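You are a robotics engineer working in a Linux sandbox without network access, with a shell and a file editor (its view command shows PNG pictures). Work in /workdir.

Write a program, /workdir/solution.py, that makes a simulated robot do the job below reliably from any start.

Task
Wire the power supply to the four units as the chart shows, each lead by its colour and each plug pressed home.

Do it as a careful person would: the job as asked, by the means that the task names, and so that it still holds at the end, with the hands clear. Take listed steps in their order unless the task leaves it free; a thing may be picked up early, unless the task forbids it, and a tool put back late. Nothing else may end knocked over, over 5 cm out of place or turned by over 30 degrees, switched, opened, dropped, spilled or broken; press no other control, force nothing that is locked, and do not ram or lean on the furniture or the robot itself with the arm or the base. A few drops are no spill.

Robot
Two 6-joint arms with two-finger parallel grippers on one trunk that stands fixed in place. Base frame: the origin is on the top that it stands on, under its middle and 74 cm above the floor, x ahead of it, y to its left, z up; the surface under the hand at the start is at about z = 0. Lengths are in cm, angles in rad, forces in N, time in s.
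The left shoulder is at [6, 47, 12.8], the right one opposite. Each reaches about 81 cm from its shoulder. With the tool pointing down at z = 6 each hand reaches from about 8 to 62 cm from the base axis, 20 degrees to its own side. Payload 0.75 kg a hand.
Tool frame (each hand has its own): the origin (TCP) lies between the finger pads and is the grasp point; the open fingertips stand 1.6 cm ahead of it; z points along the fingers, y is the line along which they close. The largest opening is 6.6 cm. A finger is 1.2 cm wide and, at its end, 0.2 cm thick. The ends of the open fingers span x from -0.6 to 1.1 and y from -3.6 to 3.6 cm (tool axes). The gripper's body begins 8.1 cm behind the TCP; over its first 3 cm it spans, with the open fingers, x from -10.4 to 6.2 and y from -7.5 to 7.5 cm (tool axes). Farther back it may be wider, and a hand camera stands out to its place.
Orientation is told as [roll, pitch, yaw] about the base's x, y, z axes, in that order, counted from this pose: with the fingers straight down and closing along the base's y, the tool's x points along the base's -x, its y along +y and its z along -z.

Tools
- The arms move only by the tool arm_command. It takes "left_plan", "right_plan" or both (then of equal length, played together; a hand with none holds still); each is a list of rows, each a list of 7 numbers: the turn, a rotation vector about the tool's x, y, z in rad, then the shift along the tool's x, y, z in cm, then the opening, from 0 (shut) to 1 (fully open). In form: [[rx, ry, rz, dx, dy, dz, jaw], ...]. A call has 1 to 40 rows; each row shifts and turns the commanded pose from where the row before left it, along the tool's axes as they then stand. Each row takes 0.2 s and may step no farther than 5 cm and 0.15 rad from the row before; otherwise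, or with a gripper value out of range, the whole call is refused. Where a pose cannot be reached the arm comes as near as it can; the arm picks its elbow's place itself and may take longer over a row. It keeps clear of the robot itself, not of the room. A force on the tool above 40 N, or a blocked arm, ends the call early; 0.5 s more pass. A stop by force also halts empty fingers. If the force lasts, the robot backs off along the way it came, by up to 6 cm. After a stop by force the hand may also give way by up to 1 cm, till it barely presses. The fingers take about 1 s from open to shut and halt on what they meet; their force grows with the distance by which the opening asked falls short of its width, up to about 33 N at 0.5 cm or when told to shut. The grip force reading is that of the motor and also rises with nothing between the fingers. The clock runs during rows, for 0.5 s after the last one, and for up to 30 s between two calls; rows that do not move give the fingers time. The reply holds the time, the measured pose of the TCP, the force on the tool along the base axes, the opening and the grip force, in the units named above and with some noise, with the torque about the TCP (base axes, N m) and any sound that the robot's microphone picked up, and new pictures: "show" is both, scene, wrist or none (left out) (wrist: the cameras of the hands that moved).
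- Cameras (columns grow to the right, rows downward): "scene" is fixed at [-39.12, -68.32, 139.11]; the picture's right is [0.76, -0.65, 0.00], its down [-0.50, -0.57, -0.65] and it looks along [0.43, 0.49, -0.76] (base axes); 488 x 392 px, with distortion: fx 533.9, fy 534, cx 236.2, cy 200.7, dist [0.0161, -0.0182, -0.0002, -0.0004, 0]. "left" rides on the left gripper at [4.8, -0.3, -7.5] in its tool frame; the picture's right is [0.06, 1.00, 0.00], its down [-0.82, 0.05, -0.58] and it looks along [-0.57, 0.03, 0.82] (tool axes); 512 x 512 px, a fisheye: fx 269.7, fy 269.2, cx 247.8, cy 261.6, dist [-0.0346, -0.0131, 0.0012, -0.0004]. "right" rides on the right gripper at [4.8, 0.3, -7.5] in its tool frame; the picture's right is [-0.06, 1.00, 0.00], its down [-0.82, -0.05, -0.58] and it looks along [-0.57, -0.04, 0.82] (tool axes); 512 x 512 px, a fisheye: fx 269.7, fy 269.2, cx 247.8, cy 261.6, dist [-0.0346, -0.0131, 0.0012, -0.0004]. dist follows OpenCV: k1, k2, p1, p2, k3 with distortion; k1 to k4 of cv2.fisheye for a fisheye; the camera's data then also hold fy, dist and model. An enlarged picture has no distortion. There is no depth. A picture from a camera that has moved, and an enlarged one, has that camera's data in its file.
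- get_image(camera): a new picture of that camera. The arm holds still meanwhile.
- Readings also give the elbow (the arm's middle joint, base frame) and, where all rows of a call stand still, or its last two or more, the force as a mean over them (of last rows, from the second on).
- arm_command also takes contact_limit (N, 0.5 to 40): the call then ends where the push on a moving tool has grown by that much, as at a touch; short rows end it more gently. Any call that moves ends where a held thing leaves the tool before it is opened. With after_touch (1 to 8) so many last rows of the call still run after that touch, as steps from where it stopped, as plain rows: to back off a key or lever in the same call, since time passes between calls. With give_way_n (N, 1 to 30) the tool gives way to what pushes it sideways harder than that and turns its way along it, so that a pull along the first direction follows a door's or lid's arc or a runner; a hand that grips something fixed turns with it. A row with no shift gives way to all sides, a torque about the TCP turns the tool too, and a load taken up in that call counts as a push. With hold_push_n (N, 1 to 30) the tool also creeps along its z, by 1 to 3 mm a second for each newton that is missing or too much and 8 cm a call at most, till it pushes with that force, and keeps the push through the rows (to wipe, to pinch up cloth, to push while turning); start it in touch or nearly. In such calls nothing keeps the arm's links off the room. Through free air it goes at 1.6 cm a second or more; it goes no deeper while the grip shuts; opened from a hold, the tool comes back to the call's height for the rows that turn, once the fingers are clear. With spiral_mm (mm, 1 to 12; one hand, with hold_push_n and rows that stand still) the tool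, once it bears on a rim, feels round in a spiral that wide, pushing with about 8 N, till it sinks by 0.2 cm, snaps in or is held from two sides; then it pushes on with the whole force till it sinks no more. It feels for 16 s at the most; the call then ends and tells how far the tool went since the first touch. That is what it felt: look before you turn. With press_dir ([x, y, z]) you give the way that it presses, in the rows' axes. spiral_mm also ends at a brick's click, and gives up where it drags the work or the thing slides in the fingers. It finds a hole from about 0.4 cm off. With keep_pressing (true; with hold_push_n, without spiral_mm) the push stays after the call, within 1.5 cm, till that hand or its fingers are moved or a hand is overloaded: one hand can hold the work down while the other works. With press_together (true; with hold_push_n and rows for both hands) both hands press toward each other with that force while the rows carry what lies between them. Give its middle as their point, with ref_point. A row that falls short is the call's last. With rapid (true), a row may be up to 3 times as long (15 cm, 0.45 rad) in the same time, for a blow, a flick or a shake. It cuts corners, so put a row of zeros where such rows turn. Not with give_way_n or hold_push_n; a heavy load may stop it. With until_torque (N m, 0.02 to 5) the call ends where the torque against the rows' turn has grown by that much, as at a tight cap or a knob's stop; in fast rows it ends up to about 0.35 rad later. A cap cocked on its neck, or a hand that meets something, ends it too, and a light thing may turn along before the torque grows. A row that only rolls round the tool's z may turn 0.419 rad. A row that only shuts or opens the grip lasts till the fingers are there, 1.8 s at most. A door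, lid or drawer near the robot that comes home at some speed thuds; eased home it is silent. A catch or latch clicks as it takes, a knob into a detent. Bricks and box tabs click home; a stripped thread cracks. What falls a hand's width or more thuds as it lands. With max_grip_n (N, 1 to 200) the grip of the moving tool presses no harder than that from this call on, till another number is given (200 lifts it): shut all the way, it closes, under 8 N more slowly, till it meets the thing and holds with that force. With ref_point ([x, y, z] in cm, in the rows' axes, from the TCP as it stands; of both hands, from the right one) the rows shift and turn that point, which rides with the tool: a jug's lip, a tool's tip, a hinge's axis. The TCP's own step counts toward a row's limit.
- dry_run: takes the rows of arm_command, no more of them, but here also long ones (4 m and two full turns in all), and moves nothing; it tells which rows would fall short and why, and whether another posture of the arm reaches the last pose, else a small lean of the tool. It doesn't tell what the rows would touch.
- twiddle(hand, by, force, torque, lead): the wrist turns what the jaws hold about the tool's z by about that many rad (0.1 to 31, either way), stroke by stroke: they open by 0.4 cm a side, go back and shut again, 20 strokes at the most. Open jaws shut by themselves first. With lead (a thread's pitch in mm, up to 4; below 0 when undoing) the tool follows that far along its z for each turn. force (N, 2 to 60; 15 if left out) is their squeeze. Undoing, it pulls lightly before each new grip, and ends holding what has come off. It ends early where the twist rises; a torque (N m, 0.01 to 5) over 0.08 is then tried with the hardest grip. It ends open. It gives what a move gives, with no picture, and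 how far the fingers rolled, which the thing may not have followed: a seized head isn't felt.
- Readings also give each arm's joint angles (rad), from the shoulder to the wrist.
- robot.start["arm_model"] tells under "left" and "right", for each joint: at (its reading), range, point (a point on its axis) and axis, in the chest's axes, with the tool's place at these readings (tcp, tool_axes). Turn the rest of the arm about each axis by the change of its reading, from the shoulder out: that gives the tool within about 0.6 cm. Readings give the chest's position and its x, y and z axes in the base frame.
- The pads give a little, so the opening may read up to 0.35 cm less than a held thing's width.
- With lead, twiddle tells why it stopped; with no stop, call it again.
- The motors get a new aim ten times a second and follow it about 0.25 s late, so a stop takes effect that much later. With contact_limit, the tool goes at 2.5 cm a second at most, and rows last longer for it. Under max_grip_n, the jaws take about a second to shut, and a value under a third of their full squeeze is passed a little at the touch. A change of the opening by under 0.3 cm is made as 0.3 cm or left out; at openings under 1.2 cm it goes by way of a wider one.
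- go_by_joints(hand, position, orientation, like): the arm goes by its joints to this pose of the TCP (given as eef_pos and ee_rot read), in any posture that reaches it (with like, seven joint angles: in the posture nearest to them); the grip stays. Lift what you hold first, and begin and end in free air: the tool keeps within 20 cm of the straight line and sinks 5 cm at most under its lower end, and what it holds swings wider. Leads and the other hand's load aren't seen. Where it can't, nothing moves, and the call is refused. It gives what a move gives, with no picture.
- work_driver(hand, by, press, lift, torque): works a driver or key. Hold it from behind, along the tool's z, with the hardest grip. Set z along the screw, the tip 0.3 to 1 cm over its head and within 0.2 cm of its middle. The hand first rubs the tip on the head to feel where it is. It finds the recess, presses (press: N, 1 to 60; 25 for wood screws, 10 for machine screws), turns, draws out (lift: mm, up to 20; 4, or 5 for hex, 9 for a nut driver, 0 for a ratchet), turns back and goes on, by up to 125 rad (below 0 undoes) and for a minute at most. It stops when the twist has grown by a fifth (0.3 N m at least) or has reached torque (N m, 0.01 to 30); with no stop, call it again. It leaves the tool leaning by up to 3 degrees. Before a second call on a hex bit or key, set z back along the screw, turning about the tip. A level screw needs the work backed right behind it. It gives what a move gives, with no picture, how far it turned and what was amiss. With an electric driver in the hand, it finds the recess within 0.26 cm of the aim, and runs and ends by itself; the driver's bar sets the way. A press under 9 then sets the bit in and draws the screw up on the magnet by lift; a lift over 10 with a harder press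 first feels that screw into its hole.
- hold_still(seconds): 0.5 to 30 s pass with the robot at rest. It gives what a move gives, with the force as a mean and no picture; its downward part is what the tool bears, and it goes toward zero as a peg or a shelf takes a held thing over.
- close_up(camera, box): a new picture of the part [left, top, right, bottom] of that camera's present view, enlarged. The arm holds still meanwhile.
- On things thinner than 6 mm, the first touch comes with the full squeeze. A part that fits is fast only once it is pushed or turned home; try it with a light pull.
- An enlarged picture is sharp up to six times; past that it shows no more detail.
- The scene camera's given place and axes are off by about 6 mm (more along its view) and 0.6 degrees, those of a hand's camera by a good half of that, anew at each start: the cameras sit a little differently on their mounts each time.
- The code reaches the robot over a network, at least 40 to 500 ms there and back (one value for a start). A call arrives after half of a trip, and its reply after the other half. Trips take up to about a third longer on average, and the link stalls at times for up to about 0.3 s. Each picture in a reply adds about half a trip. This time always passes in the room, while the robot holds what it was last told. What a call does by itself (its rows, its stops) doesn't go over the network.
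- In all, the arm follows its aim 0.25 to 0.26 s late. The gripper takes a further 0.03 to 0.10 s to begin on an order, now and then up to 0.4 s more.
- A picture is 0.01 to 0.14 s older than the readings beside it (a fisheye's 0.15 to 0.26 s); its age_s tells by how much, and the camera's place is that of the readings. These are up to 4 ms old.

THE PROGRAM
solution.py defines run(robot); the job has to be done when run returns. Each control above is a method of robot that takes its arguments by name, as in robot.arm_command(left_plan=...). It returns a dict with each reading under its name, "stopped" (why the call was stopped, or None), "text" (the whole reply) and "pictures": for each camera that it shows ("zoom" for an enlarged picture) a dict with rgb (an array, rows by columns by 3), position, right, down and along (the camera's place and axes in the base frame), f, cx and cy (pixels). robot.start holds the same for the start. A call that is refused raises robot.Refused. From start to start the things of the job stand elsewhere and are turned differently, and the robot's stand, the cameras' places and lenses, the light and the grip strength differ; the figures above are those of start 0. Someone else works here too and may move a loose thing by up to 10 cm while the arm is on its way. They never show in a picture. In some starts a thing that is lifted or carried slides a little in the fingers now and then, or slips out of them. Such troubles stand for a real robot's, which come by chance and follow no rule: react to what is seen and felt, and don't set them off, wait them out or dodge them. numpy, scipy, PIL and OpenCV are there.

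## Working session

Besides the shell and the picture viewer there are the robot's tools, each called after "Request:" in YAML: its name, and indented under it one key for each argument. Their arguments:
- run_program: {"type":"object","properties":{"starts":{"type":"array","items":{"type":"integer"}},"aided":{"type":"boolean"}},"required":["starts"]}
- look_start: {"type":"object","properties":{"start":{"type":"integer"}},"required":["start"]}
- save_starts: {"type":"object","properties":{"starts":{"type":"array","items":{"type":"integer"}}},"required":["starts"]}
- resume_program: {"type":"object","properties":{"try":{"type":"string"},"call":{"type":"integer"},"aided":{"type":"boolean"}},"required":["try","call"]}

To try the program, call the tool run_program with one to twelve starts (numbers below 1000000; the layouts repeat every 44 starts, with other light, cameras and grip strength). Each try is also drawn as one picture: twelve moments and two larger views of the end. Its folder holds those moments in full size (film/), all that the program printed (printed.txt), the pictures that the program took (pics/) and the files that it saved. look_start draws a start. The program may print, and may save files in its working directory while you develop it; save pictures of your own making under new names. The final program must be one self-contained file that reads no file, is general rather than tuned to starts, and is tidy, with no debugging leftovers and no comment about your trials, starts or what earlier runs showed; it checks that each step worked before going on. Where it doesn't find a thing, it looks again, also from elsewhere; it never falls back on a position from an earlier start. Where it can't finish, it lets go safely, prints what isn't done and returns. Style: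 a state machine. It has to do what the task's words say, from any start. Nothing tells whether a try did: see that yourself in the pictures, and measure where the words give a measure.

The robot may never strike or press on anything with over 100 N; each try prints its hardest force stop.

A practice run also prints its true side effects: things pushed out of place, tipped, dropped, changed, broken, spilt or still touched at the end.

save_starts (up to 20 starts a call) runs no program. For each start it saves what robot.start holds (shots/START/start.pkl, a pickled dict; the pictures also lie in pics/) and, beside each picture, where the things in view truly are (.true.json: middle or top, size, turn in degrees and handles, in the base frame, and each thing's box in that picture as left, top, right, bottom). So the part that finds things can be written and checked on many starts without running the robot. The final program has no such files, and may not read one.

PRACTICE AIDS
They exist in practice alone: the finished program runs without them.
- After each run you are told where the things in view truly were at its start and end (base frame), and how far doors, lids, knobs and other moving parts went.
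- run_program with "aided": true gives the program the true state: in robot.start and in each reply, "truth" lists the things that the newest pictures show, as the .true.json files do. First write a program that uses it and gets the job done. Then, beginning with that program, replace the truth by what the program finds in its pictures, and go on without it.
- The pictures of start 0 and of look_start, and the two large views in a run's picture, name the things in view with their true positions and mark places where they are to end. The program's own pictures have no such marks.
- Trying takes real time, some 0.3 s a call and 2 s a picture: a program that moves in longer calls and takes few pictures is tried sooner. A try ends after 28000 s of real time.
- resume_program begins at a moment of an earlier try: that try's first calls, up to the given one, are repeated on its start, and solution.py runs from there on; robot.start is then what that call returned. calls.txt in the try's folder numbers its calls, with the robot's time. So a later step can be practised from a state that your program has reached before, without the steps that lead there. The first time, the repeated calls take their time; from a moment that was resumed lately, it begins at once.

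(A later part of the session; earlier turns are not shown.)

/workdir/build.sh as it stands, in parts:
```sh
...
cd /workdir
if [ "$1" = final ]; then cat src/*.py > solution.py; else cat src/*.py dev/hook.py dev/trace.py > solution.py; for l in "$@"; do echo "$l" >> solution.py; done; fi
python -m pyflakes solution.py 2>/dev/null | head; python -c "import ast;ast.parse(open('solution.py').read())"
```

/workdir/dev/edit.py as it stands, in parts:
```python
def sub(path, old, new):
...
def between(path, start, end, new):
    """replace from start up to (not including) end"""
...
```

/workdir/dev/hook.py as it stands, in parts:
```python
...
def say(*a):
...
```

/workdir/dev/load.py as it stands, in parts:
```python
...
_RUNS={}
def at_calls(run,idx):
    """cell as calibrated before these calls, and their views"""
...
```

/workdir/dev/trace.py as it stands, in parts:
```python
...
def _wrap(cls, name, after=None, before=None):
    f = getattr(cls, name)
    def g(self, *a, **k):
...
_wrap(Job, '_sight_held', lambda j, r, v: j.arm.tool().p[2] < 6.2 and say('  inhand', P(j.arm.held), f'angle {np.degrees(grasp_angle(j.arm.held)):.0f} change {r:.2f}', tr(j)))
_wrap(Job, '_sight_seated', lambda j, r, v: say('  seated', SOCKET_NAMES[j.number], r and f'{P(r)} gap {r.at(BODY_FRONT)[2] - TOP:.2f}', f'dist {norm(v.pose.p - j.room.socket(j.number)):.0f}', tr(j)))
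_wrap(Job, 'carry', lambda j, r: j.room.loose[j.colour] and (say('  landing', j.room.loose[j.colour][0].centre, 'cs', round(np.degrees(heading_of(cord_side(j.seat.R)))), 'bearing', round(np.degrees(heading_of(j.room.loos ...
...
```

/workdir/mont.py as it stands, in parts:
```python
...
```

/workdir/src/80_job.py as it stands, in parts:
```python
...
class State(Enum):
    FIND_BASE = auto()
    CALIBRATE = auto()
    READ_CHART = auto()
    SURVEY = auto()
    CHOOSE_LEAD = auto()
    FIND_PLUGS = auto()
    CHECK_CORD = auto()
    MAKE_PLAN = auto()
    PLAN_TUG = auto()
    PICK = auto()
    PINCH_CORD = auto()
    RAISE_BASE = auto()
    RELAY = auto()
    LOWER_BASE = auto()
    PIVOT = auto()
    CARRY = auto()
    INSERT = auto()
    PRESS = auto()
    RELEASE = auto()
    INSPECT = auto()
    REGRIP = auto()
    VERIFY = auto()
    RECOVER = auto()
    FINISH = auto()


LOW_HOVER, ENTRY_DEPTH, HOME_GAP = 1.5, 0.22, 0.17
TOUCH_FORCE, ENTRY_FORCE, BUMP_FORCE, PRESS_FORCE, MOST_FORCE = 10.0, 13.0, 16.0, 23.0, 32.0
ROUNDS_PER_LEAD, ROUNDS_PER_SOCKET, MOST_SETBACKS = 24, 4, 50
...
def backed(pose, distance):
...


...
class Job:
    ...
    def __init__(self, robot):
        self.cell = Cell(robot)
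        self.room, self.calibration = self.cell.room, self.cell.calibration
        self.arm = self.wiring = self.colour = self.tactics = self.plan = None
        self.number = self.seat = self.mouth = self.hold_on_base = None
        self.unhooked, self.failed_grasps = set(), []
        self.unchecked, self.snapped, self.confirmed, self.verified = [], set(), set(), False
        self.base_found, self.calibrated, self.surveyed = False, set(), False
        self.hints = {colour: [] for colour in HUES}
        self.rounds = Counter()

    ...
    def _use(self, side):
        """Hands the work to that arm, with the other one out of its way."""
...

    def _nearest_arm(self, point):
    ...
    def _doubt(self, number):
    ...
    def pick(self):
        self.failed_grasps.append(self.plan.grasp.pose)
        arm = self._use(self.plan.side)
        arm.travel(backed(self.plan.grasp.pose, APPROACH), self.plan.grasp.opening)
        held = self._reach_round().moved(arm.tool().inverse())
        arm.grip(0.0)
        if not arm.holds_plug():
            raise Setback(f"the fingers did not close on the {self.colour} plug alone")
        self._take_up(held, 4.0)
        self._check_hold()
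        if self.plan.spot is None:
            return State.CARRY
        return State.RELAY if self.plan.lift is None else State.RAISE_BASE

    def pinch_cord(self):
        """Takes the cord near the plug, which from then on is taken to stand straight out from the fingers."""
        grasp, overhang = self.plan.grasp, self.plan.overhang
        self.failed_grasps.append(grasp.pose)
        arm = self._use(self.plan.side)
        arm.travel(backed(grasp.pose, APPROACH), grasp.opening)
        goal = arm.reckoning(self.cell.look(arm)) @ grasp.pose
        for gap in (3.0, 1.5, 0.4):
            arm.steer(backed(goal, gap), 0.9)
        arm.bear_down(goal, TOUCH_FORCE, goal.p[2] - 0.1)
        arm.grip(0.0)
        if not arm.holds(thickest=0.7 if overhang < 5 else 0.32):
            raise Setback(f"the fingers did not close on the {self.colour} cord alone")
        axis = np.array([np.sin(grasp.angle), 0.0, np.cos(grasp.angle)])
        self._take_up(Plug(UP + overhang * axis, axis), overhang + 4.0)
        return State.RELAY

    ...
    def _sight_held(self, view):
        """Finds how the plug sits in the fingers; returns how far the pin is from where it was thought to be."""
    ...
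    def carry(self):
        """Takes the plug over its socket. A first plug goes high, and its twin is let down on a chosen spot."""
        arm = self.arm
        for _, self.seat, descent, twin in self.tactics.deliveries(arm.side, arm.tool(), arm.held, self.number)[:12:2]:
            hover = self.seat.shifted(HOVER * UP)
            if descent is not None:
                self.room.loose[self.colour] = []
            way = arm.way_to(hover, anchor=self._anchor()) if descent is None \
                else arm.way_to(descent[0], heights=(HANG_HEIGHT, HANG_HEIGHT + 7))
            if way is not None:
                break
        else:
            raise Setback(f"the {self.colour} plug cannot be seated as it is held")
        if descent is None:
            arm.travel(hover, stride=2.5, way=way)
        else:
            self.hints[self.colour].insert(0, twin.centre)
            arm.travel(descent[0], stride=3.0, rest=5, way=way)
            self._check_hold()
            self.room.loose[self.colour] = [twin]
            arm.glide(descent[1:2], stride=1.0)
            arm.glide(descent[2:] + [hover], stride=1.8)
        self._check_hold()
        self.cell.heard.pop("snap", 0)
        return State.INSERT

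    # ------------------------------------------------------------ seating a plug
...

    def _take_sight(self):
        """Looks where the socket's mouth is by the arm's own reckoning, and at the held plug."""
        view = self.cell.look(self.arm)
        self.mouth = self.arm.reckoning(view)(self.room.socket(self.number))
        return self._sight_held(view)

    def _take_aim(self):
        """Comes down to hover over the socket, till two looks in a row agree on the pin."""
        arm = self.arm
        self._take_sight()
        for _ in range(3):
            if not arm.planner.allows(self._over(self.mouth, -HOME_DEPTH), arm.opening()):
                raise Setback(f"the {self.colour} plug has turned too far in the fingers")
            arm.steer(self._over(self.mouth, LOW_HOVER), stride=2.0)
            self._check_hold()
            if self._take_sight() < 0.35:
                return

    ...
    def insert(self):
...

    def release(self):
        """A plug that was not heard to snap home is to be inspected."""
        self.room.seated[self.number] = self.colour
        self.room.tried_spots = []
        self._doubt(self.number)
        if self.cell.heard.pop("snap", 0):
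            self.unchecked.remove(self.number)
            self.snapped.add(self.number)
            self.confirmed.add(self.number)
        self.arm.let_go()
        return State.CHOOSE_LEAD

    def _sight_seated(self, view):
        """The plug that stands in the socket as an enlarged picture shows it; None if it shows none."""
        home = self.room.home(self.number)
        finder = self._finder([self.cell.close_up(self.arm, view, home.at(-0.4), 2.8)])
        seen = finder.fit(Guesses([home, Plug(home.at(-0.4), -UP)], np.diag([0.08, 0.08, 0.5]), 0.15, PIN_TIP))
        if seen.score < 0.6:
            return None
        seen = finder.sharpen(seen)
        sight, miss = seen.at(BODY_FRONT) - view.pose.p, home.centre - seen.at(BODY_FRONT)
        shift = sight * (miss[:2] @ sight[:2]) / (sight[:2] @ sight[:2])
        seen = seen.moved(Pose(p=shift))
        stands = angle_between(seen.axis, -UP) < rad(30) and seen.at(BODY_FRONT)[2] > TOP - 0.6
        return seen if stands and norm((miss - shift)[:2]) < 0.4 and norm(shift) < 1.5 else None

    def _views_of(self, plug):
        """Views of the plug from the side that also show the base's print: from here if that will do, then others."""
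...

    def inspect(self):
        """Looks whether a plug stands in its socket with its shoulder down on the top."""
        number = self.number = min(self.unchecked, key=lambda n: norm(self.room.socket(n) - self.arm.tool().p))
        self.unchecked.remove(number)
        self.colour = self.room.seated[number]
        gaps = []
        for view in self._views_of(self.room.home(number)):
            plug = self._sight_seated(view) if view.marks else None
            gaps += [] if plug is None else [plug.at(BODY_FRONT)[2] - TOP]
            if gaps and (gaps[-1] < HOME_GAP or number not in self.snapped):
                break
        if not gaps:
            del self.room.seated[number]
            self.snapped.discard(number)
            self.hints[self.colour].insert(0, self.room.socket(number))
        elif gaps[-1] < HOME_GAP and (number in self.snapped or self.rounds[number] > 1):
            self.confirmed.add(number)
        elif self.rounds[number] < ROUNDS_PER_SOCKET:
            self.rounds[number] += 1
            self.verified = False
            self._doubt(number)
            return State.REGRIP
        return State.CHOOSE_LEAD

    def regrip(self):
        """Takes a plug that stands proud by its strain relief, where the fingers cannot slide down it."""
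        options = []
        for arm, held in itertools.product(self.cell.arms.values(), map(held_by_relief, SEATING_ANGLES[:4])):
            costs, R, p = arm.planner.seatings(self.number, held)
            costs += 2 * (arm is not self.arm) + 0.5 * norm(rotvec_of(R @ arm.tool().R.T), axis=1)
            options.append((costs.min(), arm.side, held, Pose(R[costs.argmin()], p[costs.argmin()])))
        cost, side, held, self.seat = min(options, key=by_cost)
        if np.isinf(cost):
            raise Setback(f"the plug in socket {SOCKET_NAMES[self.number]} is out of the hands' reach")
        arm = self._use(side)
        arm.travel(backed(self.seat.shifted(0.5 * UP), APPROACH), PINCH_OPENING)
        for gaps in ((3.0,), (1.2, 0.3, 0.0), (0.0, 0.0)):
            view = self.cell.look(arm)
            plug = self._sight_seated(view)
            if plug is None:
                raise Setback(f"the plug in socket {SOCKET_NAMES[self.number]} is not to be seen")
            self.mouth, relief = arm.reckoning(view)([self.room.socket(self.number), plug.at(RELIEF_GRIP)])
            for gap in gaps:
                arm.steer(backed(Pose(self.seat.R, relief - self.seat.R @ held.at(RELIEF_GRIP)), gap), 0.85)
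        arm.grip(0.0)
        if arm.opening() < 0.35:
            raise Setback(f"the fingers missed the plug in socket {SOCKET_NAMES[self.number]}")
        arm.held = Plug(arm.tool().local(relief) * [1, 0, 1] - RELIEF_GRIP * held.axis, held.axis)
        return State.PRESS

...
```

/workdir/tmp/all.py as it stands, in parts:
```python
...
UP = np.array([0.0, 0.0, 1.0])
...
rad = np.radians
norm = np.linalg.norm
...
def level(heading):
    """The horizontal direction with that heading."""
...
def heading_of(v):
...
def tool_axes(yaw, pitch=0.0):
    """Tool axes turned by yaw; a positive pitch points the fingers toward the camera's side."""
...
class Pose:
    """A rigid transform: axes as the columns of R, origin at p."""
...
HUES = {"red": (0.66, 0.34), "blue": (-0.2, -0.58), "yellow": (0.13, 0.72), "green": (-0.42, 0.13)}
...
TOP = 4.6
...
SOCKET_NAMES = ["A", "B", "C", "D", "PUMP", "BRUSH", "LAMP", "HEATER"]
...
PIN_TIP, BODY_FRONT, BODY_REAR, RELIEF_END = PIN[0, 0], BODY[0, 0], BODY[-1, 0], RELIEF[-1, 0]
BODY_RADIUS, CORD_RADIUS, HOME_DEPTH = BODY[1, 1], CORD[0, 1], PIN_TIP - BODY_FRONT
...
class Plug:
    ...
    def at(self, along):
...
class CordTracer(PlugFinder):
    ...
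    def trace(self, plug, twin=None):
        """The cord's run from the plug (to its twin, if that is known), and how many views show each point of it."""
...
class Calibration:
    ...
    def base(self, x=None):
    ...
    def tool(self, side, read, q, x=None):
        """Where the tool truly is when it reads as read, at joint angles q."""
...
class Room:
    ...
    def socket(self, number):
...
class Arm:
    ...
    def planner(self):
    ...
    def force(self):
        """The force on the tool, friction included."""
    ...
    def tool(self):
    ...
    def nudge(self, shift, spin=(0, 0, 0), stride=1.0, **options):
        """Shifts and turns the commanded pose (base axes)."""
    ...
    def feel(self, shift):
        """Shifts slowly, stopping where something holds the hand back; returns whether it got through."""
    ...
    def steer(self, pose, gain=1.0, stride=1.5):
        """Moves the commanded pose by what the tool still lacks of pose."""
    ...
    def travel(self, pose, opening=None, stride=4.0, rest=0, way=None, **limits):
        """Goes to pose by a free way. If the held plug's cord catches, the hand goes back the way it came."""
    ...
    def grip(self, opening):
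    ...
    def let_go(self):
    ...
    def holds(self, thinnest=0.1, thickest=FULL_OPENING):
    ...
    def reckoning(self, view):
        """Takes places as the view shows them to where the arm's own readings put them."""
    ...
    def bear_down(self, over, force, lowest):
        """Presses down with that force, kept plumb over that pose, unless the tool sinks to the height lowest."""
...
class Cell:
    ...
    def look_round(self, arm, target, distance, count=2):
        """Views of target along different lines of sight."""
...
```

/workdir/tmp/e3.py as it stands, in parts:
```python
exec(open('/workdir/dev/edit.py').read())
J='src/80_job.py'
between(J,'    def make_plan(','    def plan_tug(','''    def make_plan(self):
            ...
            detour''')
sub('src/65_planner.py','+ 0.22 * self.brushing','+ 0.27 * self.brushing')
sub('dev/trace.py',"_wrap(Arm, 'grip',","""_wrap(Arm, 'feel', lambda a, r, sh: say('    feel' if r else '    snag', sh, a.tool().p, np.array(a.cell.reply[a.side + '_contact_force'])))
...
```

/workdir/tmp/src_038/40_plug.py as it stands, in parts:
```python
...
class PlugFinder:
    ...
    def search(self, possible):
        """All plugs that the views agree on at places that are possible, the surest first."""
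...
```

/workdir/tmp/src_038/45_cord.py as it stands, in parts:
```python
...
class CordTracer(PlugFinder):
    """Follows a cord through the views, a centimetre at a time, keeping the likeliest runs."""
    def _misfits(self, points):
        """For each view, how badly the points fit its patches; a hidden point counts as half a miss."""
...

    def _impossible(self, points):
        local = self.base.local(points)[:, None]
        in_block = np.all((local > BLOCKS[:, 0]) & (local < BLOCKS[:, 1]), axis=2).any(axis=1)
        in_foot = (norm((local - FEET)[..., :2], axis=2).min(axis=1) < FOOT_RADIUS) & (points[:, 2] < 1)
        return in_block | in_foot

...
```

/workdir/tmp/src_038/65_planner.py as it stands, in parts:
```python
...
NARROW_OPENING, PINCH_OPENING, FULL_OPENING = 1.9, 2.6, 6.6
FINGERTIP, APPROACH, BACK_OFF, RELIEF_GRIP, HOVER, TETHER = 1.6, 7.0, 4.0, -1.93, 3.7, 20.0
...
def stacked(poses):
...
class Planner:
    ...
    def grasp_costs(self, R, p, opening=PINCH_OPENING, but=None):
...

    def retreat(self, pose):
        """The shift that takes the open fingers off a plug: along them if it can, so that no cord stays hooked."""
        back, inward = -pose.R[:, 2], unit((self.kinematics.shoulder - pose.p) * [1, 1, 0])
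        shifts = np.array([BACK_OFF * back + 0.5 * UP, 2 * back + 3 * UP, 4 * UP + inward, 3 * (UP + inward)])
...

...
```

```bash
cd /workdir && grep -E "plan |== |held|pecked|HEARD|SETB|seated|snaps" runs/038_start48/say.txt | sed -e 's/  */ /g' | awk -F'[][]' '$2>=385' | cut -c1-170 | head -40; cat dev/pics.py; cat dev/load.py
```

```text
[386] == release red t=682 wall=1785
[390] == choose_lead red t=690 wall=1807
[390] == find_plugs red t=690 wall=1807
[394] == make_plan red t=697 wall=1824
[394] plan left 52 cost 8.6 red [ 29.91 -13.69 1.01] A 
[394] == pick red t=697 wall=1824
[409] == carry red t=723 wall=1877
[411] == insert red t=734 wall=1927
[413] held [0.24 0.02 0.97] ax[ 0.75 -0.01 0.66] s0.94 change 0.37 world [39.06 20.86 9.86] ax[-0.04 -0.02 -1. ] s0.94 tip [0.15 0.4 2.89] TRUE [38.7, 21.3, 9.8] y-18 t2 
[416] held [0.28 0.02 0.87] ax[ 0.75 -0.01 0.66] s0.91 change 0.10 world [38.84 20.48 8.62] ax[-0. -0.01 -1. ] s0.91 tip [0.03 0.06 1.67] TRUE [38.4, 20.8, 8.5] y-18 t1 [
[421] pecked 0.32
[421] == press red t=745 wall=1988
[433] held [0.43 0.02 0.67] ax[0.44 0.01 0.9 ] s0.96 change 0.65 world [38.88 20.66 6.23] ax[-0.16 -0.35 -0.92] s0.96 tip [-0.25 -0.56 -0.5 ] TRUE [38.4, 20.7, 6.2] y-18 
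[433] == release red t=760 wall=2080
[437] == choose_lead red t=769 wall=2111
[437] == inspect red t=769 wall=2111
[439] seated A [38.64 20.34 6.2 ] ax[ 0.08 0.06 -0.99] s0.96 gap 0.26 dist 17 TRUE [38.3, 20.8, 6.2] y-18 t4 [28.6, 8.0, 6.0] y109 t2
[439] == regrip red t=769 wall=2115
[442] seated A [38.6 20.32 6.16] ax[ 0.11 0.06 -0.99] s0.97 gap 0.22 dist 20 TRUE [38.3, 20.8, 6.2] y-18 t4 [28.6, 8.0, 6.0] y109 t2
[445] seated A [38.62 20.31 6.18] ax[ 0.11 0.06 -0.99] s0.97 gap 0.25 dist 16 TRUE [38.3, 20.8, 6.2] y-18 t4 [28.6, 8.0, 6.0] y109 t2
[450] seated A [38.63 20.33 6.22] ax[ 0.1 0.05 -0.99] s0.97 gap 0.29 dist 12 TRUE [38.3, 20.8, 6.2] y-18 t4 [28.6, 8.0, 6.0] y109 t2
[453] == press red t=787 wall=2154
[465] held [ 1.5 -0. 2.8] ax[ 0.56 -0.01 0.83] s0.97 change 0.42 world [38.72 20.25 6.2 ] ax[ 0.05 0.09 -0.99] s0.97 tip [ 0.06 0.04 -0.66] TRUE [38.4, 20.7, 6.2] y-17 t4
[465] == release red t=802 wall=2247
[469] == choose_lead red t=810 wall=2269
[469] == inspect red t=810 wall=2269
[471] seated A [38.6 20.28 6.14] ax[ 0.13 0.07 -0.99] s0.97 gap 0.21 dist 17 TRUE [38.3, 20.7, 6.2] y-16 t5 [28.6, 8.0, 6.0] y109 t2
[471] == regrip red t=810 wall=2273
[474] seated A [38.59 20.29 6.19] ax[ 0.12 0.07 -0.99] s0.97 gap 0.25 dist 19 TRUE [38.3, 20.7, 6.2] y-16 t5 [28.6, 8.0, 6.0] y109 t2
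[477] seated A [38.59 20.29 6.18] ax[ 0.12 0.07 -0.99] s0.97 gap 0.25 dist 17 TRUE [38.3, 20.7, 6.2] y-16 t5 [28.6, 8.0, 6.0] y109 t2
[482] seated A [38.61 20.32 6.22] ax[ 0.11 0.05 -0.99] s0.97 gap 0.29 dist 12 TRUE [38.3, 20.7, 6.2] y-16 t5 [28.6, 8.0, 6.0] y109 t2
[485] == press red t=827 wall=2310
[497] held [1.6 0.01 2.79] ax[ 0.55 -0. 0.84] s0.97 change 0.41 world [38.68 20.23 6.14] ax[ 0.05 0.07 -1. ] s0.97 tip [ 0.04 -0.01 -0.72] TRUE [38.4, 20.7, 6.2] y-15 t4 
[497] == release red t=842 wall=2401
[501] == choose_lead red t=850 wall=2420
[501] == inspect red t=850 wall=2420
[503] seated A [38.59 20.28 6.2 ] ax[ 0.12 0.07 -0.99] s0.97 gap 0.26 dist 17 TRUE [38.3, 20.7, 6.2] y-14 t5 [28.6, 8.0, 6.0] y109 t2
[503] == regrip red t=850 wall=2424
[506] seated A [38.57 20.3 6.17] ax[ 0.11 0.07 -0.99] s0.97 gap 0.23 dist 19 TRUE [38.3, 20.7, 6.2] y-14 t5 [28.6, 8.0, 6.0] y109 t2
[509] seated A [38.59 20.26 6.19] ax[ 0.12 0.08 -0.99] s0.97 gap 0.26 dist 16 TRUE [38.3, 20.7, 6.2] y-14 t5 [28.6, 8.0, 6.0] y109 t2
# python dev/pics.py run cols size idx...   -> tmp/m.png of the pictures of these calls (1-based)
exec(open('/workdir/dev/load.py').read())
d=pickle.load(open(f'/workdir/runs/{sys.argv[1]}/log.pkl','rb'))[1]; ims=[]
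for i in map(int,sys.argv[4:]):
    for c,p in d[i-1][2]['pictures'].items():
        im=cv2.imdecode(p['rgb'],1)[...,::-1].copy(); im=cv2.resize(im,(int(sys.argv[3]),)*2,interpolation=cv2.INTER_AREA)
        cv2.putText(im,f'{i} {c}',(4,16),0,.55,(255,255,255),2); ims.append(im)
cols=int(sys.argv[2])
while len(ims)%cols: ims.append(0*ims[0])
cv2.imwrite('/workdir/tmp/m.png',np.vstack([np.hstack(ims[i:i+cols]) for i in range(0,len(ims),cols)]))
import glob,pickle,sys,json,time
sys.path.insert(0,'/workdir')
exec(compile(''.join(open(f).read() for f in sorted(glob.glob('/workdir/src/*.py'))),'/workdir/tmp/all.py','exec'))
open('/workdir/tmp/all.py','w').write(''.join(open(f).read() for f in sorted(glob.glob('/workdir/src/*.py'))))
from mont import mont
np.set_printoptions(precision=2,suppress=True,linewidth=170)
def read_pose(r,h): return Pose(Rotation.from_euler('xyz',r[h+'_ee_rot']).as_matrix()@FINGERS_DOWN,r[h+'_eef_pos'])
def truth(rep,name): return [t for t in rep.get('truth',[]) if t['name']==name]
def base_pose(t): return Pose(turn(UP*rad(t['yaw'])),[*t['centre'][:2],0])
def load_run(f):
    d=pickle.load(open(f'/workdir/runs/{f}/log.pkl','rb'))
    def unpack(r):
        r=dict(r); r['pictures']={c:dict(p,rgb=cv2.imdecode(p['rgb'],1) if p['rgb'].ndim<3 else p['rgb']) for c,p in r.get('pictures',{}).items()}; return r
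    if isinstance(d,tuple): return unpack(d[0]),[(n,kw,unpack(r)) for n,kw,r in d[1]]
    return unpack(d[0][1]),[(t,{},unpack(r)) for t,r in d[1:]]
class Fake:
    def __init__(s,start): s.start=start
def draw_plug(view,plug,im=None,colour=None):
    im=view.rgb[...,::-1].copy() if im is None else im
    if colour: im[np.abs(view.colour_depth(colour))<.5]=(255,0,255)
    pts,_,tr=plug_outline(plug.centre[None],plug.axis[None],view.pose.p)
    for p,t,s in zip(view.pixels(pts[0]),tr[0],view.shows(pts[0])): cv2.circle(im,tuple(np.round(p*16).astype(int).tolist()),20,(0,255,0) if t and s else (0,0,255),-1,cv2.LINE_AA,4)
    for a in (PIN_TIP,RELIEF_END): cv2.circle(im,tuple(np.round(view.pixels(plug.at(a))*16).astype(int).tolist()),30,(255,255,0),-1,cv2.LINE_AA,4)
    return im
def replay_views(f,cell,side='left',learn=True):
    """views of a logged run: list of (index, view, truth, tool)"""
    first,log=load_run(f); out=[]; a=cell.arms[side]; last=None
    for i,(n,kw,r) in enumerate(log):
        if side+'_eef_pos' in r: cell.reply=r
        for c,p in r['pictures'].items():
            if c==side:
                v=cell._hand_view(a,p); v.marks=cell._sight_base(a,v); last=v
            elif c=='zoom' and kw.get('camera')==side:
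                v=View(p,cell.calibration.mount(side),a.opening(),last.light); v.pose=last.pose; v.marks=last.marks
            else: continue
            out.append((i+1,v,r.get('truth',[]),a.tool()))
    return out
_RUNS={}
def at_calls(run,idx):
    """cell as calibrated before these calls, and their views"""
    if run not in _RUNS: _RUNS[run]=(pickle.load(open(f'/workdir/runs/{run}/log.pkl','rb')),pickle.load(open(f'/workdir/runs/{run}/snaps.pkl','rb')))
    (first,log),snaps=_RUNS[run]
    un=lambda r:dict(r,pictures={c:dict(p,rgb=cv2.imdecode(p['rgb'],1)) for c,p in r['pictures'].items()})
    cell=Cell(Fake(un(first))); s=([s for s in snaps if s['calls']<=idx[0]] or snaps[:1])[-1]
    cell.calibration.x,cell.calibration.cov=s['x'].copy(),s['cov'].copy(); cell.room.chart=Pose(*s['chart']); cell.room.seated.update(s['seated'])
    for c,v in s['loose'].items(): cell.room.loose[c]=[Plug(*p) for p in v]
    views=[]
    for i in idx:
        r=un(log[i-1][2]); cell.reply=next(x[2] for x in log[i-1::-1] if 'left_eef_pos' in x[2])
        (c,p),=r['pictures'].items(); a=cell.arms[c]; v=cell._hand_view(a,p); v.marks=cell._sight_base(a,v); views.append(v)
    return cell,views,r.get('truth',[])
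def finds(run):
    """(colour, [look call indices]) of each look_round in find_plugs"""
    import re; out=[]; state=None; cur=[]
    for l in open(f'/workdir/runs/{run}/say.txt'):
        m=re.match(r'\[(\d+)\] (.*)',l)
        if not m: continue
        if m[2].startswith('== '): state=m[2].split()[1:3]; cur=[]
        elif m[2].startswith('look') and state[0]=='find_plugs': cur.append(int(m[1]))
        elif m[2].startswith('  note') and cur: out.append((state[1],cur)); cur=[]
    return out
```

```bash
cd /workdir && python dev/pics.py 038_start48 3 440 412 415 416 433 438 439
```

```text
(no output)
```

View /workdir/tmp/m.png

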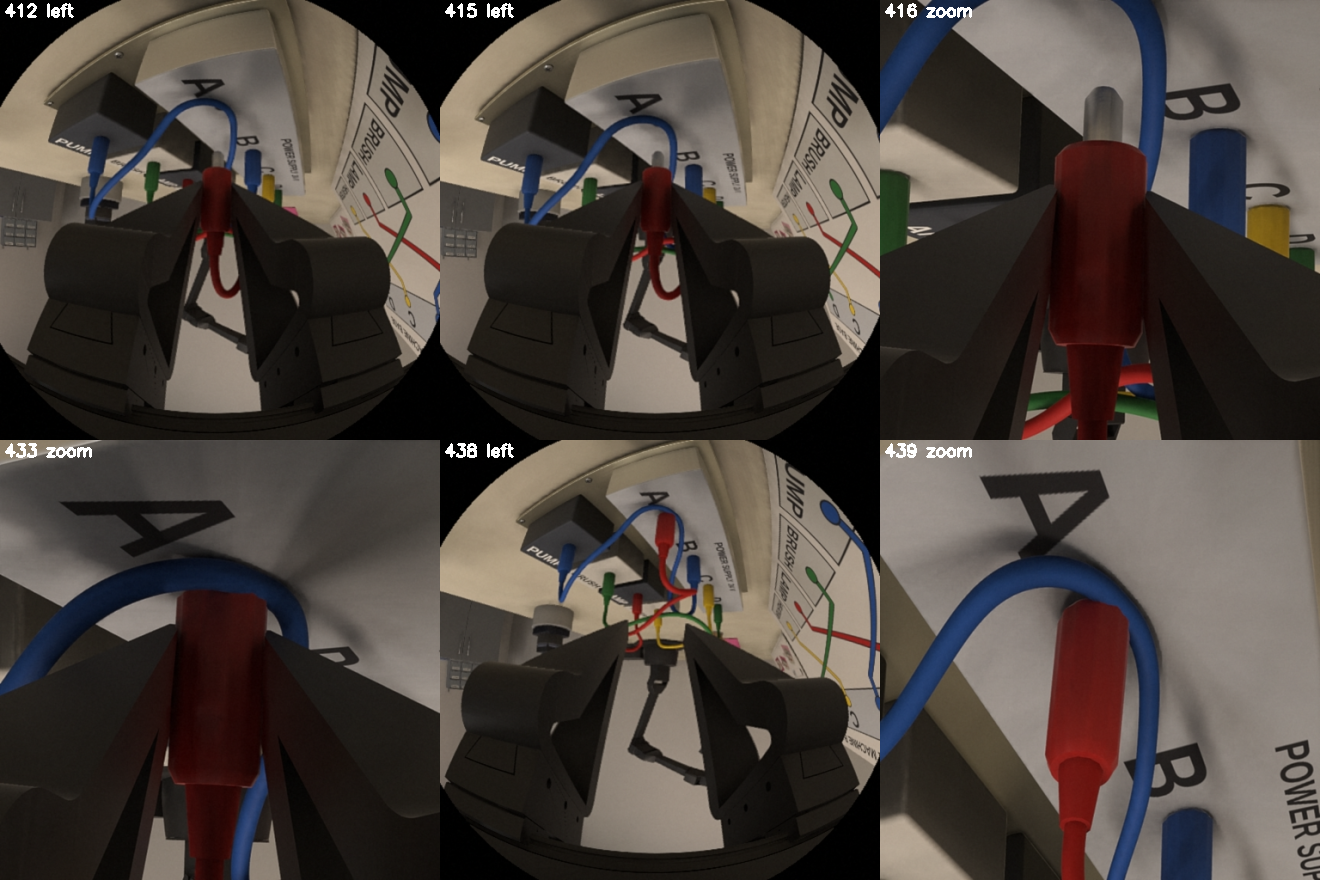

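```bash
cd /workdir && cat > tmp/t.py <<'E'
import glob,re,numpy as np,collections
d=collections.defaultdict(list)
for f in glob.glob('runs/03[3-8]*/say.txt'):
    for l in open(f):
        m=re.search(r'seated (\w+) \[([^\]]*)\] ax\[([^\]]*)\].*gap (\S+) dist (\d+) TRUE (.*)',l)
        if not m: continue
        c=np.array(m[2].split(),float)
        for t in re.findall(r'\[([^\]]*)\] y\S+ t(\d+)',m[6]):
            p=np.array(t[0].split(','),float)
            if np.linalg.norm((p-c)[:2])<1.5: d[p[2]].append(float(m[4]))
for k in sorted(d): print(k,len(d[k]),np.round(np.percentile(d[k],[0,10,50,90,100]),2))
E
python tmp/t.py; sed -n 1,60p src/40_plug.py | head -75; grep -n "def _seen" -A8 src/40_plug.py; grep -n "^TOP\|^BLOCKS\|^SOCKETS\|^COLUMNS" -A2 src/30_base.py | head -20
```

```text
6.0 3 [-0.18 -0.16 -0.07 -0.06 -0.06]
6.1 4 [0.11 0.14 0.22 0.28 0.3 ]
6.2 29 [0.07 0.19 0.25 0.32 0.54]
6.3 8 [0.24 0.25 0.31 0.37 0.38]
6.4 12 [0.31 0.33 0.47 0.79 0.82]


# ---------------------------------------------------------------- plugs

# The plug's profile: places along it, counted from its middle toward the pin, and radii.
PIN = np.array([(2.27, 0.157), (2.105, 0.272), (1.345, 0.272)])
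BODY = np.array([(1.345, 0.562), (1.227, 0.639), (-1.106, 0.639), (-1.33, 0.528)])
RELIEF = np.array([(-1.33, 0.392), (-2.27, 0.282)])
CORD = np.array([(-2.27, 0.18), (-3.2, 0.18)])
PIN_TIP, BODY_FRONT, BODY_REAR, RELIEF_END = PIN[0, 0], BODY[0, 0], BODY[-1, 0], RELIEF[-1, 0]
BODY_RADIUS, CORD_RADIUS, HOME_DEPTH = BODY[1, 1], CORD[0, 1], PIN_TIP - BODY_FRONT

# Balls that cover a plug's coloured parts and the start of its cord: places along it and radii.
PLUG_COVER = np.array([(0.85, 0.76), (0.3, 0.74), (-0.3, 0.74), (-0.85, 0.74), (-1.6, 0.5), (-2.1, 0.42), (-2.6, 0.32),
                       (-3.1, 0.32)])

# Where the outline is sampled: along the sides, and at angles (degrees) round each chamfered end.
SIDE_SAMPLES = np.array([(along, BODY_RADIUS) for along in np.linspace(-1.0, 1.1, 8)]
                        + [(along, np.interp(-along, -RELIEF[:, 0], RELIEF[:, 1])) for along in (-1.75, -2.1)]
                        + [(along, PIN[1, 1]) for along in (1.75, 1.95)])
END_SAMPLES = [(PIN[0], PIN[1], (15, 35, 55, 72, 85)), (BODY[0], BODY[1], (25, 45, 62, 80)),
               (BODY[3], BODY[2], (12, 25, 45, 62)), (RELIEF[1], RELIEF[1], (40,))]


class Plug:
    """A plug's middle and the direction in which its pin points."""

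    def __init__(self, centre, axis, score=0.0):
        self.centre, self.axis, self.score = np.array(centre, float), unit(axis), score

    def at(self, along):
        return self.centre + np.multiply.outer(along, self.axis)

    def moved(self, pose):
        return Plug(pose(self.centre), pose.R @ self.axis, self.score)

    def swung(self, rotvec, pivot):
        axis = turn(rotvec) @ self.axis
        return Plug(self.at(pivot) - pivot * axis, axis)

    @property
    def tip(self):
        return self.at(PIN_TIP)

    @property
    def floor(self):
        """The height of whatever the plug rests on."""
        return max(0.0, min(self.centre[2] - BODY_RADIUS, self.tip[2]))

    def settled(self, eye):
        """A plug that seems to lie just off the table or the base's top, moved onto it along the line of sight."""
        sight, height = self.centre - eye, self.centre[2] - BODY_RADIUS
        gaps = [gap for gap in (height, height - TOP) if -0.45 < gap < 0.65 and abs(self.axis[2]) < 0.25]
        if not gaps or unit(sight)[2] > -0.3:
            return self
        return Plug(self.centre - sight * gaps[0] / sight[2], self.axis, self.score)


def plug_outline(centres, axes, eye):
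    """Points on each plug's outline as seen from eye, their outward directions, and which part colour from none."""
148:    def _seen(self, view, points):
149-        seen = view.shows(points) & view.uncovered(self.colour, view.pixels(points)) \
150-            & ~behind_blocks(self.base, view.pose.p, points)
151-        if self.twin is not None:
152-            balls = self.twin.at(PLUG_COVER[:, 0]) - view.pose.p
153-            beside = np.sum(balls ** 2, axis=1) - (unit(points - view.pose.p) @ balls.T) ** 2 > PLUG_COVER[:, 1] ** 2
154-            seen &= beside.all(axis=-1)
155-        return seen
156-
6:TOP = 4.6
7:COLUMNS = np.array([-9.9, -3.3, 3.3, 9.9])
8-SUPPLY_ROW, UNIT_ROW = 5.5, -3.9
9:SOCKETS = np.array([(x, y, TOP) for y in (SUPPLY_ROW, UNIT_ROW) for x in COLUMNS])
10-SOCKET_NAMES = ["A", "B", "C", "D", "PUMP", "BRUSH", "LAMP", "HEATER"]
11-UNIT_LABEL_HEIGHTS = [1.16, 0.96, 1.18, 0.82]
12:BLOCKS = np.array([[(-13.5, 2.5, 0.7), (13.5, 9.0, TOP)], [(-14.2, -9.8, 0.7), (14.2, 9.8, 1.1)]]
13-                  + [[(x - 2.7, -8.7, 0.7), (x + 2.7, -1.3, TOP)] for x in COLUMNS])
14-FEET, FOOT_RADIUS = np.array([(x, y, 0.0) for x in (-12.5, 12.5) for y in (-8.1, 8.1)]), 0.9
```

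```bash
cd /workdir && python - <<'E'
exec(open('dev/edit.py').read())
sub('src/45_cord.py',"    def _impossible(self, points):",'''    def passing(self, mouth):
        """The misfit of the likeliest way for the cord to lie on the top right by that mouth, and on which side."""
        bearings, offsets = np.meshgrid(np.arange(24) * np.pi / 12, [0.45, 0.7, 0.95])
        sides, along = level(bearings.ravel())[:, None], np.linspace(-1.5, 1.5, 9)[:, None]
        points = mouth + CORD_RADIUS * UP + (offsets.reshape(-1, 1, 1) - along ** 2 / 5) * sides \\
            + along * np.cross(UP, sides)
        misfits = self._misfits(points.reshape(-1, 3)).reshape(-1, *points.shape[:2]).mean(axis=(0, 2))
        return misfits.min(), sides[misfits.argmin(), 0]

    def _impossible(self, points):''')
E
cat > dev/t_pass.py <<'E'
exec(open('/workdir/dev/load.py').read())
import re,os
for f in sorted(sum((glob.glob(f'/workdir/runs/{a}*/say.txt') for a in sys.argv[1:]),[])):
    run=f.split('/')[-2]; items=[]; state=None; look=None
    for l in open(f):
        m=re.match(r'\[(\d+)\] (.*)',l)
        if not m: continue
        if m[2].startswith('== '):
            new=m[2].split()[1:3]
            if state and state[0] in('insert','inspect') and look: items.append((state,sock,look))
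            state=new; look=None
        elif m[2].startswith('plan '): sock=m[2].split()[-1]
        elif m[2].startswith('  seated'): sock=m[2].split()[1]
        elif m[2].startswith('look'): look=int(m[1])
    out=[]
    for state,sock,look in items:
        if sock not in SOCKET_NAMES: continue
        cell,views,tr=at_calls(run,[look]); mouth=cell.room.socket(SOCKET_NAMES.index(sock))
        res=[(*CordTracer(views,c,cell.calibration.base()).passing(mouth),c) for c in HUES if c!=state[1]]
        mis,side,c=min(res,key=by_cost)
        out.append(f"{'*' if state[0]=='inspect' else ''}{sock[:2]}:{mis:.2f}"+(f"({look},{c[0]},{np.degrees(heading_of(side)):.0f})" if mis<.3 else ''))
    print(run,' '.join(out),flush=True); _RUNS.clear()
E
(python dev/t_pass.py 038_ > tmp/p1.txt &  python dev/t_pass.py 037_ > tmp/p2.txt; wait); cat tmp/p1.txt tmp/p2.txt
```

```text
038_start44 HE:0.90 C:0.98 PU:0.99 B:0.98 D:0.93 BR:0.94 LA:0.99 A:0.95 *D:0.20(438,g,-165)
038_start47 HE:0.78 C:1.00 PU:1.00 B:0.99 BR:0.84 D:0.94 LA:0.99 A:0.01(420,b,15)
038_start48 HE:0.75 C:0.96 PU:0.99 B:0.96 D:0.94 BR:0.96 LA:0.96 A:0.08(415,b,0) *A:0.02(438,b,15) *A:0.02(470,b,15) *A:0.02(502,b,15) *A:0.03(534,b,15) *A:0.02(567,b,15)
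038_start49 LA:0.98 A:0.98 A:1.00 HE:0.99 C:0.97 PU:0.95 B:0.98 D:0.95 BR:0.66
038_start50 HE:0.95 C:0.98 PU:1.00 B:0.97 BR:0.99 D:0.07(281,y,75) A:0.50 LA:0.95
038_start51 HE:1.00 C:0.99 PU:1.00 *PU:0.57 B:0.96 BR:0.94 BR:0.99 BR:0.97 D:0.94 A:0.19(604,b,30) LA:0.92
038_start53 HE:0.92 C:0.98 PU:0.99 B:0.96 BR:0.99 D:0.92 LA:0.93 A:0.87 *HE:0.19(437,y,60)
038_start55 HE:0.96 C:0.35 PU:0.99 B:0.98 D:0.00(216,y,-135) BR:0.97 A:0.95
038_start59 HE:0.90 C:0.93 PU:0.99 B:0.97 BR:0.82 D:0.99 LA:0.62 A:0.35
038_start60 HE:0.99 C:0.97 PU:1.00 B:0.94 D:0.78 BR:0.97 *BR:0.63 LA:0.95 A:0.89
038_start63 LA:1.00 A:0.99 *A:0.64 HE:0.99 C:0.98 PU:0.96 B:0.98 D:0.99
038_start70 HE:0.85 C:0.96 PU:0.99 B:0.97 D:0.04(297,y,-60) BR:0.96 LA:0.97 A:0.44
037_start20 LA:0.98 A:1.00 HE:0.99 C:0.95 PU:0.98 B:0.79 D:0.97 BR:0.90
037_start21 HE:0.93 C:0.95 PU:0.99 B:0.93 D:0.98 *D:0.64 BR:0.96 LA:0.00(374,y,-15) LA:0.25(409,y,75) A:0.81
037_start22 HE:0.88 C:0.87 PU:0.99 B:0.97 D:0.99 BR:0.97 A:0.92 LA:0.94 *D:0.17(500,g,90)
037_start23 LA:0.97 *LA:0.64 A:0.99 HE:0.91 C:0.99 PU:0.98 B:0.02(407,r,-105) D:0.95 BR:0.94
037_start24 HE:1.00 C:0.98 PU:0.99 B:0.96 D:0.99 BR:0.98 LA:0.06(354,y,15) A:0.98
037_start25 HE:0.97 C:1.00 PU:0.99 B:0.97 BR:0.96 BR:0.96 D:0.86 D:0.93 A:0.00(437,b,180) *A:0.04(458,b,-165) LA:0.94 LA:0.94
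037_start26 HE:0.69 C:0.90 PU:0.99 B:0.97 D:0.99 LA:0.96 A:0.68
037_start27 HE:0.99 C:0.97 PU:0.99 B:0.95 D:0.93 BR:0.85 LA:0.06(437,y,60) LA:0.92 A:0.06(528,b,180) *A:0.25(555,b,180)
037_start28 HE:0.81 C:0.91 PU:0.99 B:0.96 D:0.91 BR:0.96 A:0.94 *A:0.56 LA:0.91
037_start29 HE:0.87 C:0.92 PU:1.00 B:0.97 D:0.99 BR:0.88 *BR:0.04(396,b,-30) LA:0.33 A:0.97
```

```bash
cd /workdir && sed -i "s/03\[3-8\]\*/0[12][0-9]*/" tmp/t.py && python tmp/t.py; grep -n "def tool_axes" -A5 src/*.py; python - <<'E'
exec(open('/workdir/dev/edit.py').read())
sub('src/65_planner.py',"    def retreat(self, pose):",'''    def rakes(self, number, side):
        """Costs, poses and directions for drawing the fingertips over the top toward side, astride the seated plug."""
        home, options = self.room.home(number), []
        for skew, flip, pitch in itertools.product(rad([-30, -15, 0, 15, 30]), (0, np.pi), rad([-20, -10, 0, 10, 20])):
            R, way = tool_axes(heading_of(side) + skew + flip, pitch), level(heading_of(side) + skew)
            pose = Pose(R, home.at(BODY_FRONT - 0.7 * abs(pitch)) - (1.2 + abs(skew)) * way - FINGERTIP * R[:, 2])
            cost = self.grasp_costs(*stacked([pose]), PINCH_OPENING, home.centre)[0] + 4 * abs(skew) + 6 * abs(pitch)
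            options += [(cost, pose, way)] if np.isfinite(cost) else []
        return options

    def retreat(self, pose):''')
sub('src/80_job.py',"    REGRIP = auto()\n","    FREE_CORD = auto()\n    REGRIP = auto()\n")
sub('src/80_job.py',"self.unhooked, self.failed_grasps = set(), []","self.unhooked, self.failed_grasps, self.cord_in_way = set(), [], False")
between('src/80_job.py',"    def _take_sight(self):","    def _take_aim(self):",'''    def _cord_at_mouth(self, views):
        """The side on which another lead's cord seems to lie right by the socket's mouth; None if there is none."""
        misfit, side = min((CordTracer(views, colour, self.calibration.base()).passing(self.room.socket(self.number))
                            for colour in HUES if colour != self.colour), key=by_cost)
        return side if misfit < 0.3 else None

    def _take_sight(self):
        """Looks where the socket's mouth is by the arm's own reckoning, and at the held plug."""
        view = self.cell.look(self.arm)
        self.mouth = self.arm.reckoning(view)(self.room.socket(self.number))
        self.cord_in_way |= self._cord_at_mouth([view]) is not None
        return self._sight_held(view)

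''')
between('src/80_job.py',"    def release(self):","    def _sight_seated",'''    def release(self):
        """A plug that was not heard to snap home, or may stand on a cord, is to be inspected."""
        self.room.seated[self.number] = self.colour
        self.room.tried_spots = []
        self._doubt(self.number)
        if self.cell.heard.pop("snap", 0):
            self.snapped.add(self.number)
            if not self.cord_in_way:
                self.unchecked.remove(self.number)
                self.confirmed.add(self.number)
        self.arm.let_go()
        return State.CHOOSE_LEAD

''')
sub('src/80_job.py','''        self.cell.heard.pop("snap", 0)
        return State.INSERT''','''        self.cell.heard.pop("snap", 0)
        self.cord_in_way = False
        return State.INSERT''')
between('src/80_job.py',"    def inspect(self):","    def regrip(self):",'''    def inspect(self):
        """Looks, from as many sides as it takes, whether a plug stands in its socket with its shoulder on the top."""
        number = self.number = min(self.unchecked, key=lambda n: norm(self.room.socket(n) - self.arm.tool().p))
        self.colour, self.cord_in_way, gaps = self.room.seated[number], False, []
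        for view in self._views_of(self.room.home(number)):
            plug = self._sight_seated(view) if view.marks else None
            gaps += [] if plug is None else [plug.at(BODY_FRONT)[2] - TOP]
            self.cord_in_way |= self._cord_at_mouth([view]) is not None
            if abs(sum(gaps) - len(gaps) * HOME_GAP) > 0.12:
                break
        self.unchecked.remove(number)
        if not gaps:
            del self.room.seated[number]
            self.snapped.discard(number)
            self.hints[self.colour].insert(0, self.room.socket(number))
        elif np.mean(gaps) < HOME_GAP and (number in self.snapped or self.rounds[number] > 1):
            self.confirmed.add(number)
        elif self.rounds[number] < ROUNDS_PER_SOCKET:
            self.rounds[number] += 1
            self.verified = False
            self._doubt(number)
            return State.FREE_CORD if self.cord_in_way else State.REGRIP
        return State.CHOOSE_LEAD

    def free_cord(self):
        """Rakes a cord out from under the plug's shoulder."""
        mouth = self.room.socket(self.number)
        views = self.cell.look_round(self._nearest_arm(mouth), mouth, 22.0)
        toward = self._cord_at_mouth(views) if views else None
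        options = [] if toward is None else [(cost + 2 * (arm is not self.arm), arm.side, pose, way)
                                             for arm in self.cell.arms.values()
                                             for cost, pose, way in arm.planner.rakes(self.number, toward)]
        if options:
            _, side, pose, way = min(options, key=by_cost)
            self._touch_down(self._use(side), pose, PINCH_OPENING)
            self.arm.nudge(3.0 * way, stride=0.6)
            self.arm.let_go()
        return State.REGRIP

''')
between('src/80_job.py',"    def pinch_cord(self):","        arm.grip(0.0)\n        if not arm.holds(thickest",'''    def _touch_down(self, arm, pose, opening):
        """Takes the open fingers to a pose in which their tips stand on something, by sight and then by feel."""
        arm.travel(backed(pose, APPROACH), opening)
        goal = arm.reckoning(self.cell.look(arm)) @ pose
        for gap in (4.5, 3.0, 1.5, 0.4):
            arm.steer(backed(goal, gap), 0.9)
        arm.bear_down(goal, TOUCH_FORCE, goal.p[2] - 0.1)

    def pinch_cord(self):
        """Takes the cord near the plug, which from then on is taken to stand straight out from the fingers."""
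        grasp, overhang = self.plan.grasp, self.plan.overhang
        self.failed_grasps.append(grasp.pose)
        arm = self._use(self.plan.side)
        self._touch_down(arm, grasp.pose, grasp.opening)
''')
sub('src/80_job.py',"1.5, 0.22, 0.17","1.5, 0.22, 0.11")
sub('dev/trace.py',"_wrap(Job, '_sight_seated'","_wrap(Job, '_cord_at_mouth', lambda j, r, v: r is not None and say('  cord at mouth', round(np.degrees(heading_of(r))), len(v)))\n_wrap(Job, '_touch_down', lambda j, r, a, p, o: say('  touched', p.p, p.R[:, 2], p.R[:, 1], a.tool().p, a.force()))\n_wrap(Job, '_sight_seated'")
E
./build.sh "RESUME=('038_start48', 437)" "STOP['calls']=70"
```

```text
5.6 2 [-0.94 -0.91 -0.82 -0.72 -0.69]
6.0 563 [-0.8  -0.1   0.03  0.22  1.86]
6.1 21 [-0.24  0.01  0.1   0.16  0.44]
6.3 4 [0.31 0.33 0.38 0.52 0.58]
6.5 4 [0.65 0.66 0.68 0.69 0.7 ]
6.7 4 [0.82 0.84 0.87 0.88 0.88]
src/10_geometry.py:70:def tool_axes(yaw, pitch=0.0):
src/10_geometry.py-71-    """Tool axes turned by yaw; a positive pitch points the fingers toward the camera's side."""
src/10_geometry.py-72-    return turn(UP * yaw) @ turn([0, pitch, 0]) @ FINGERS_DOWN
src/10_geometry.py-73-
src/10_geometry.py-74-
src/10_geometry.py-75-class Pose:
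```

Request:
resume_program:
  try: "038_start48"
  call: 437
  aided: true

```text
start 48: the program ran to its end; ended at 863 s after 57 calls; force stops 0; side effects: none; picture: runs/041_start48/film.png
truly, at the start (base frame, cm): red lead middle [42.4, -10.6, 0.3]; red plug middle [35.5, -7.6, 0.7], turned 74.0 degrees; red plug middle [34.3, -11.6, 0.7], turned 74.0 degrees; blue lead middle [43.1, 35.3, 0.3]; blue plug middle [36.7, 41.7, 0.7], turned 59.0 degrees; blue plug middle [34.5, 38.2, 0.7], turned 59.0 degrees; yellow lead middle [25.6, 28.7, 0.3]; yellow plug middle [17.0, 25.6, 0.7], turned 123.0 degrees; yellow plug middle [19.3, 22.1, 0.7], turned 123.0 degrees; green lead middle [35.0, -15.2, 0.3]; green plug middle [25.8, -13.2, 0.7], turned 106.0 degrees; green plug middle [27.0, -17.2, 0.7], turned 106.0 degrees; machine base middle [32.9, 11.1, 2.3], turned -92.0 degrees; wiring chart middle [56.0, 6.9, 13.3], turned -92.0 degrees; new temperature probe middle [29.6, -34.3, 2.8], turned -92.0 degrees; probe holder middle [29.6, -34.3, 1.2], turned -92.0 degrees
truly, at the end (base frame, cm): red lead middle [32.9, 14.3, 10.0]; red plug middle [38.5, 20.8, 6.0], turned -19.0 degrees; red plug middle [28.6, 8.0, 6.0], turned 109.0 degrees; blue lead middle [35.8, 19.6, 7.8]; blue plug middle [29.1, 21.2, 6.0], turned 91.0 degrees; blue plug middle [38.2, 14.2, 6.0], turned 14.0 degrees; yellow lead middle [35.6, 2.3, 10.8]; yellow plug middle [28.4, 1.4, 6.0], turned -28.0 degrees; yellow plug middle [37.9, 7.6, 6.0], turned 50.0 degrees; green lead middle [35.8, 10.2, 10.7]; green plug middle [37.7, 1.0, 6.0], turned -155.0 degrees; green plug middle [28.8, 14.5, 6.0], turned -90.0 degrees; head cover middle [26.8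, -54.4, 6.7], turned -92.0 degrees; new temperature probe middle [29.6, -34.3, 2.8], turned -92.0 degrees; probe holder middle [29.6, -34.3, 1.2], turned -92.0 degrees; steamer head leaflet middle [58.6, -56.0, 13.3], turned -92.0 degrees
```

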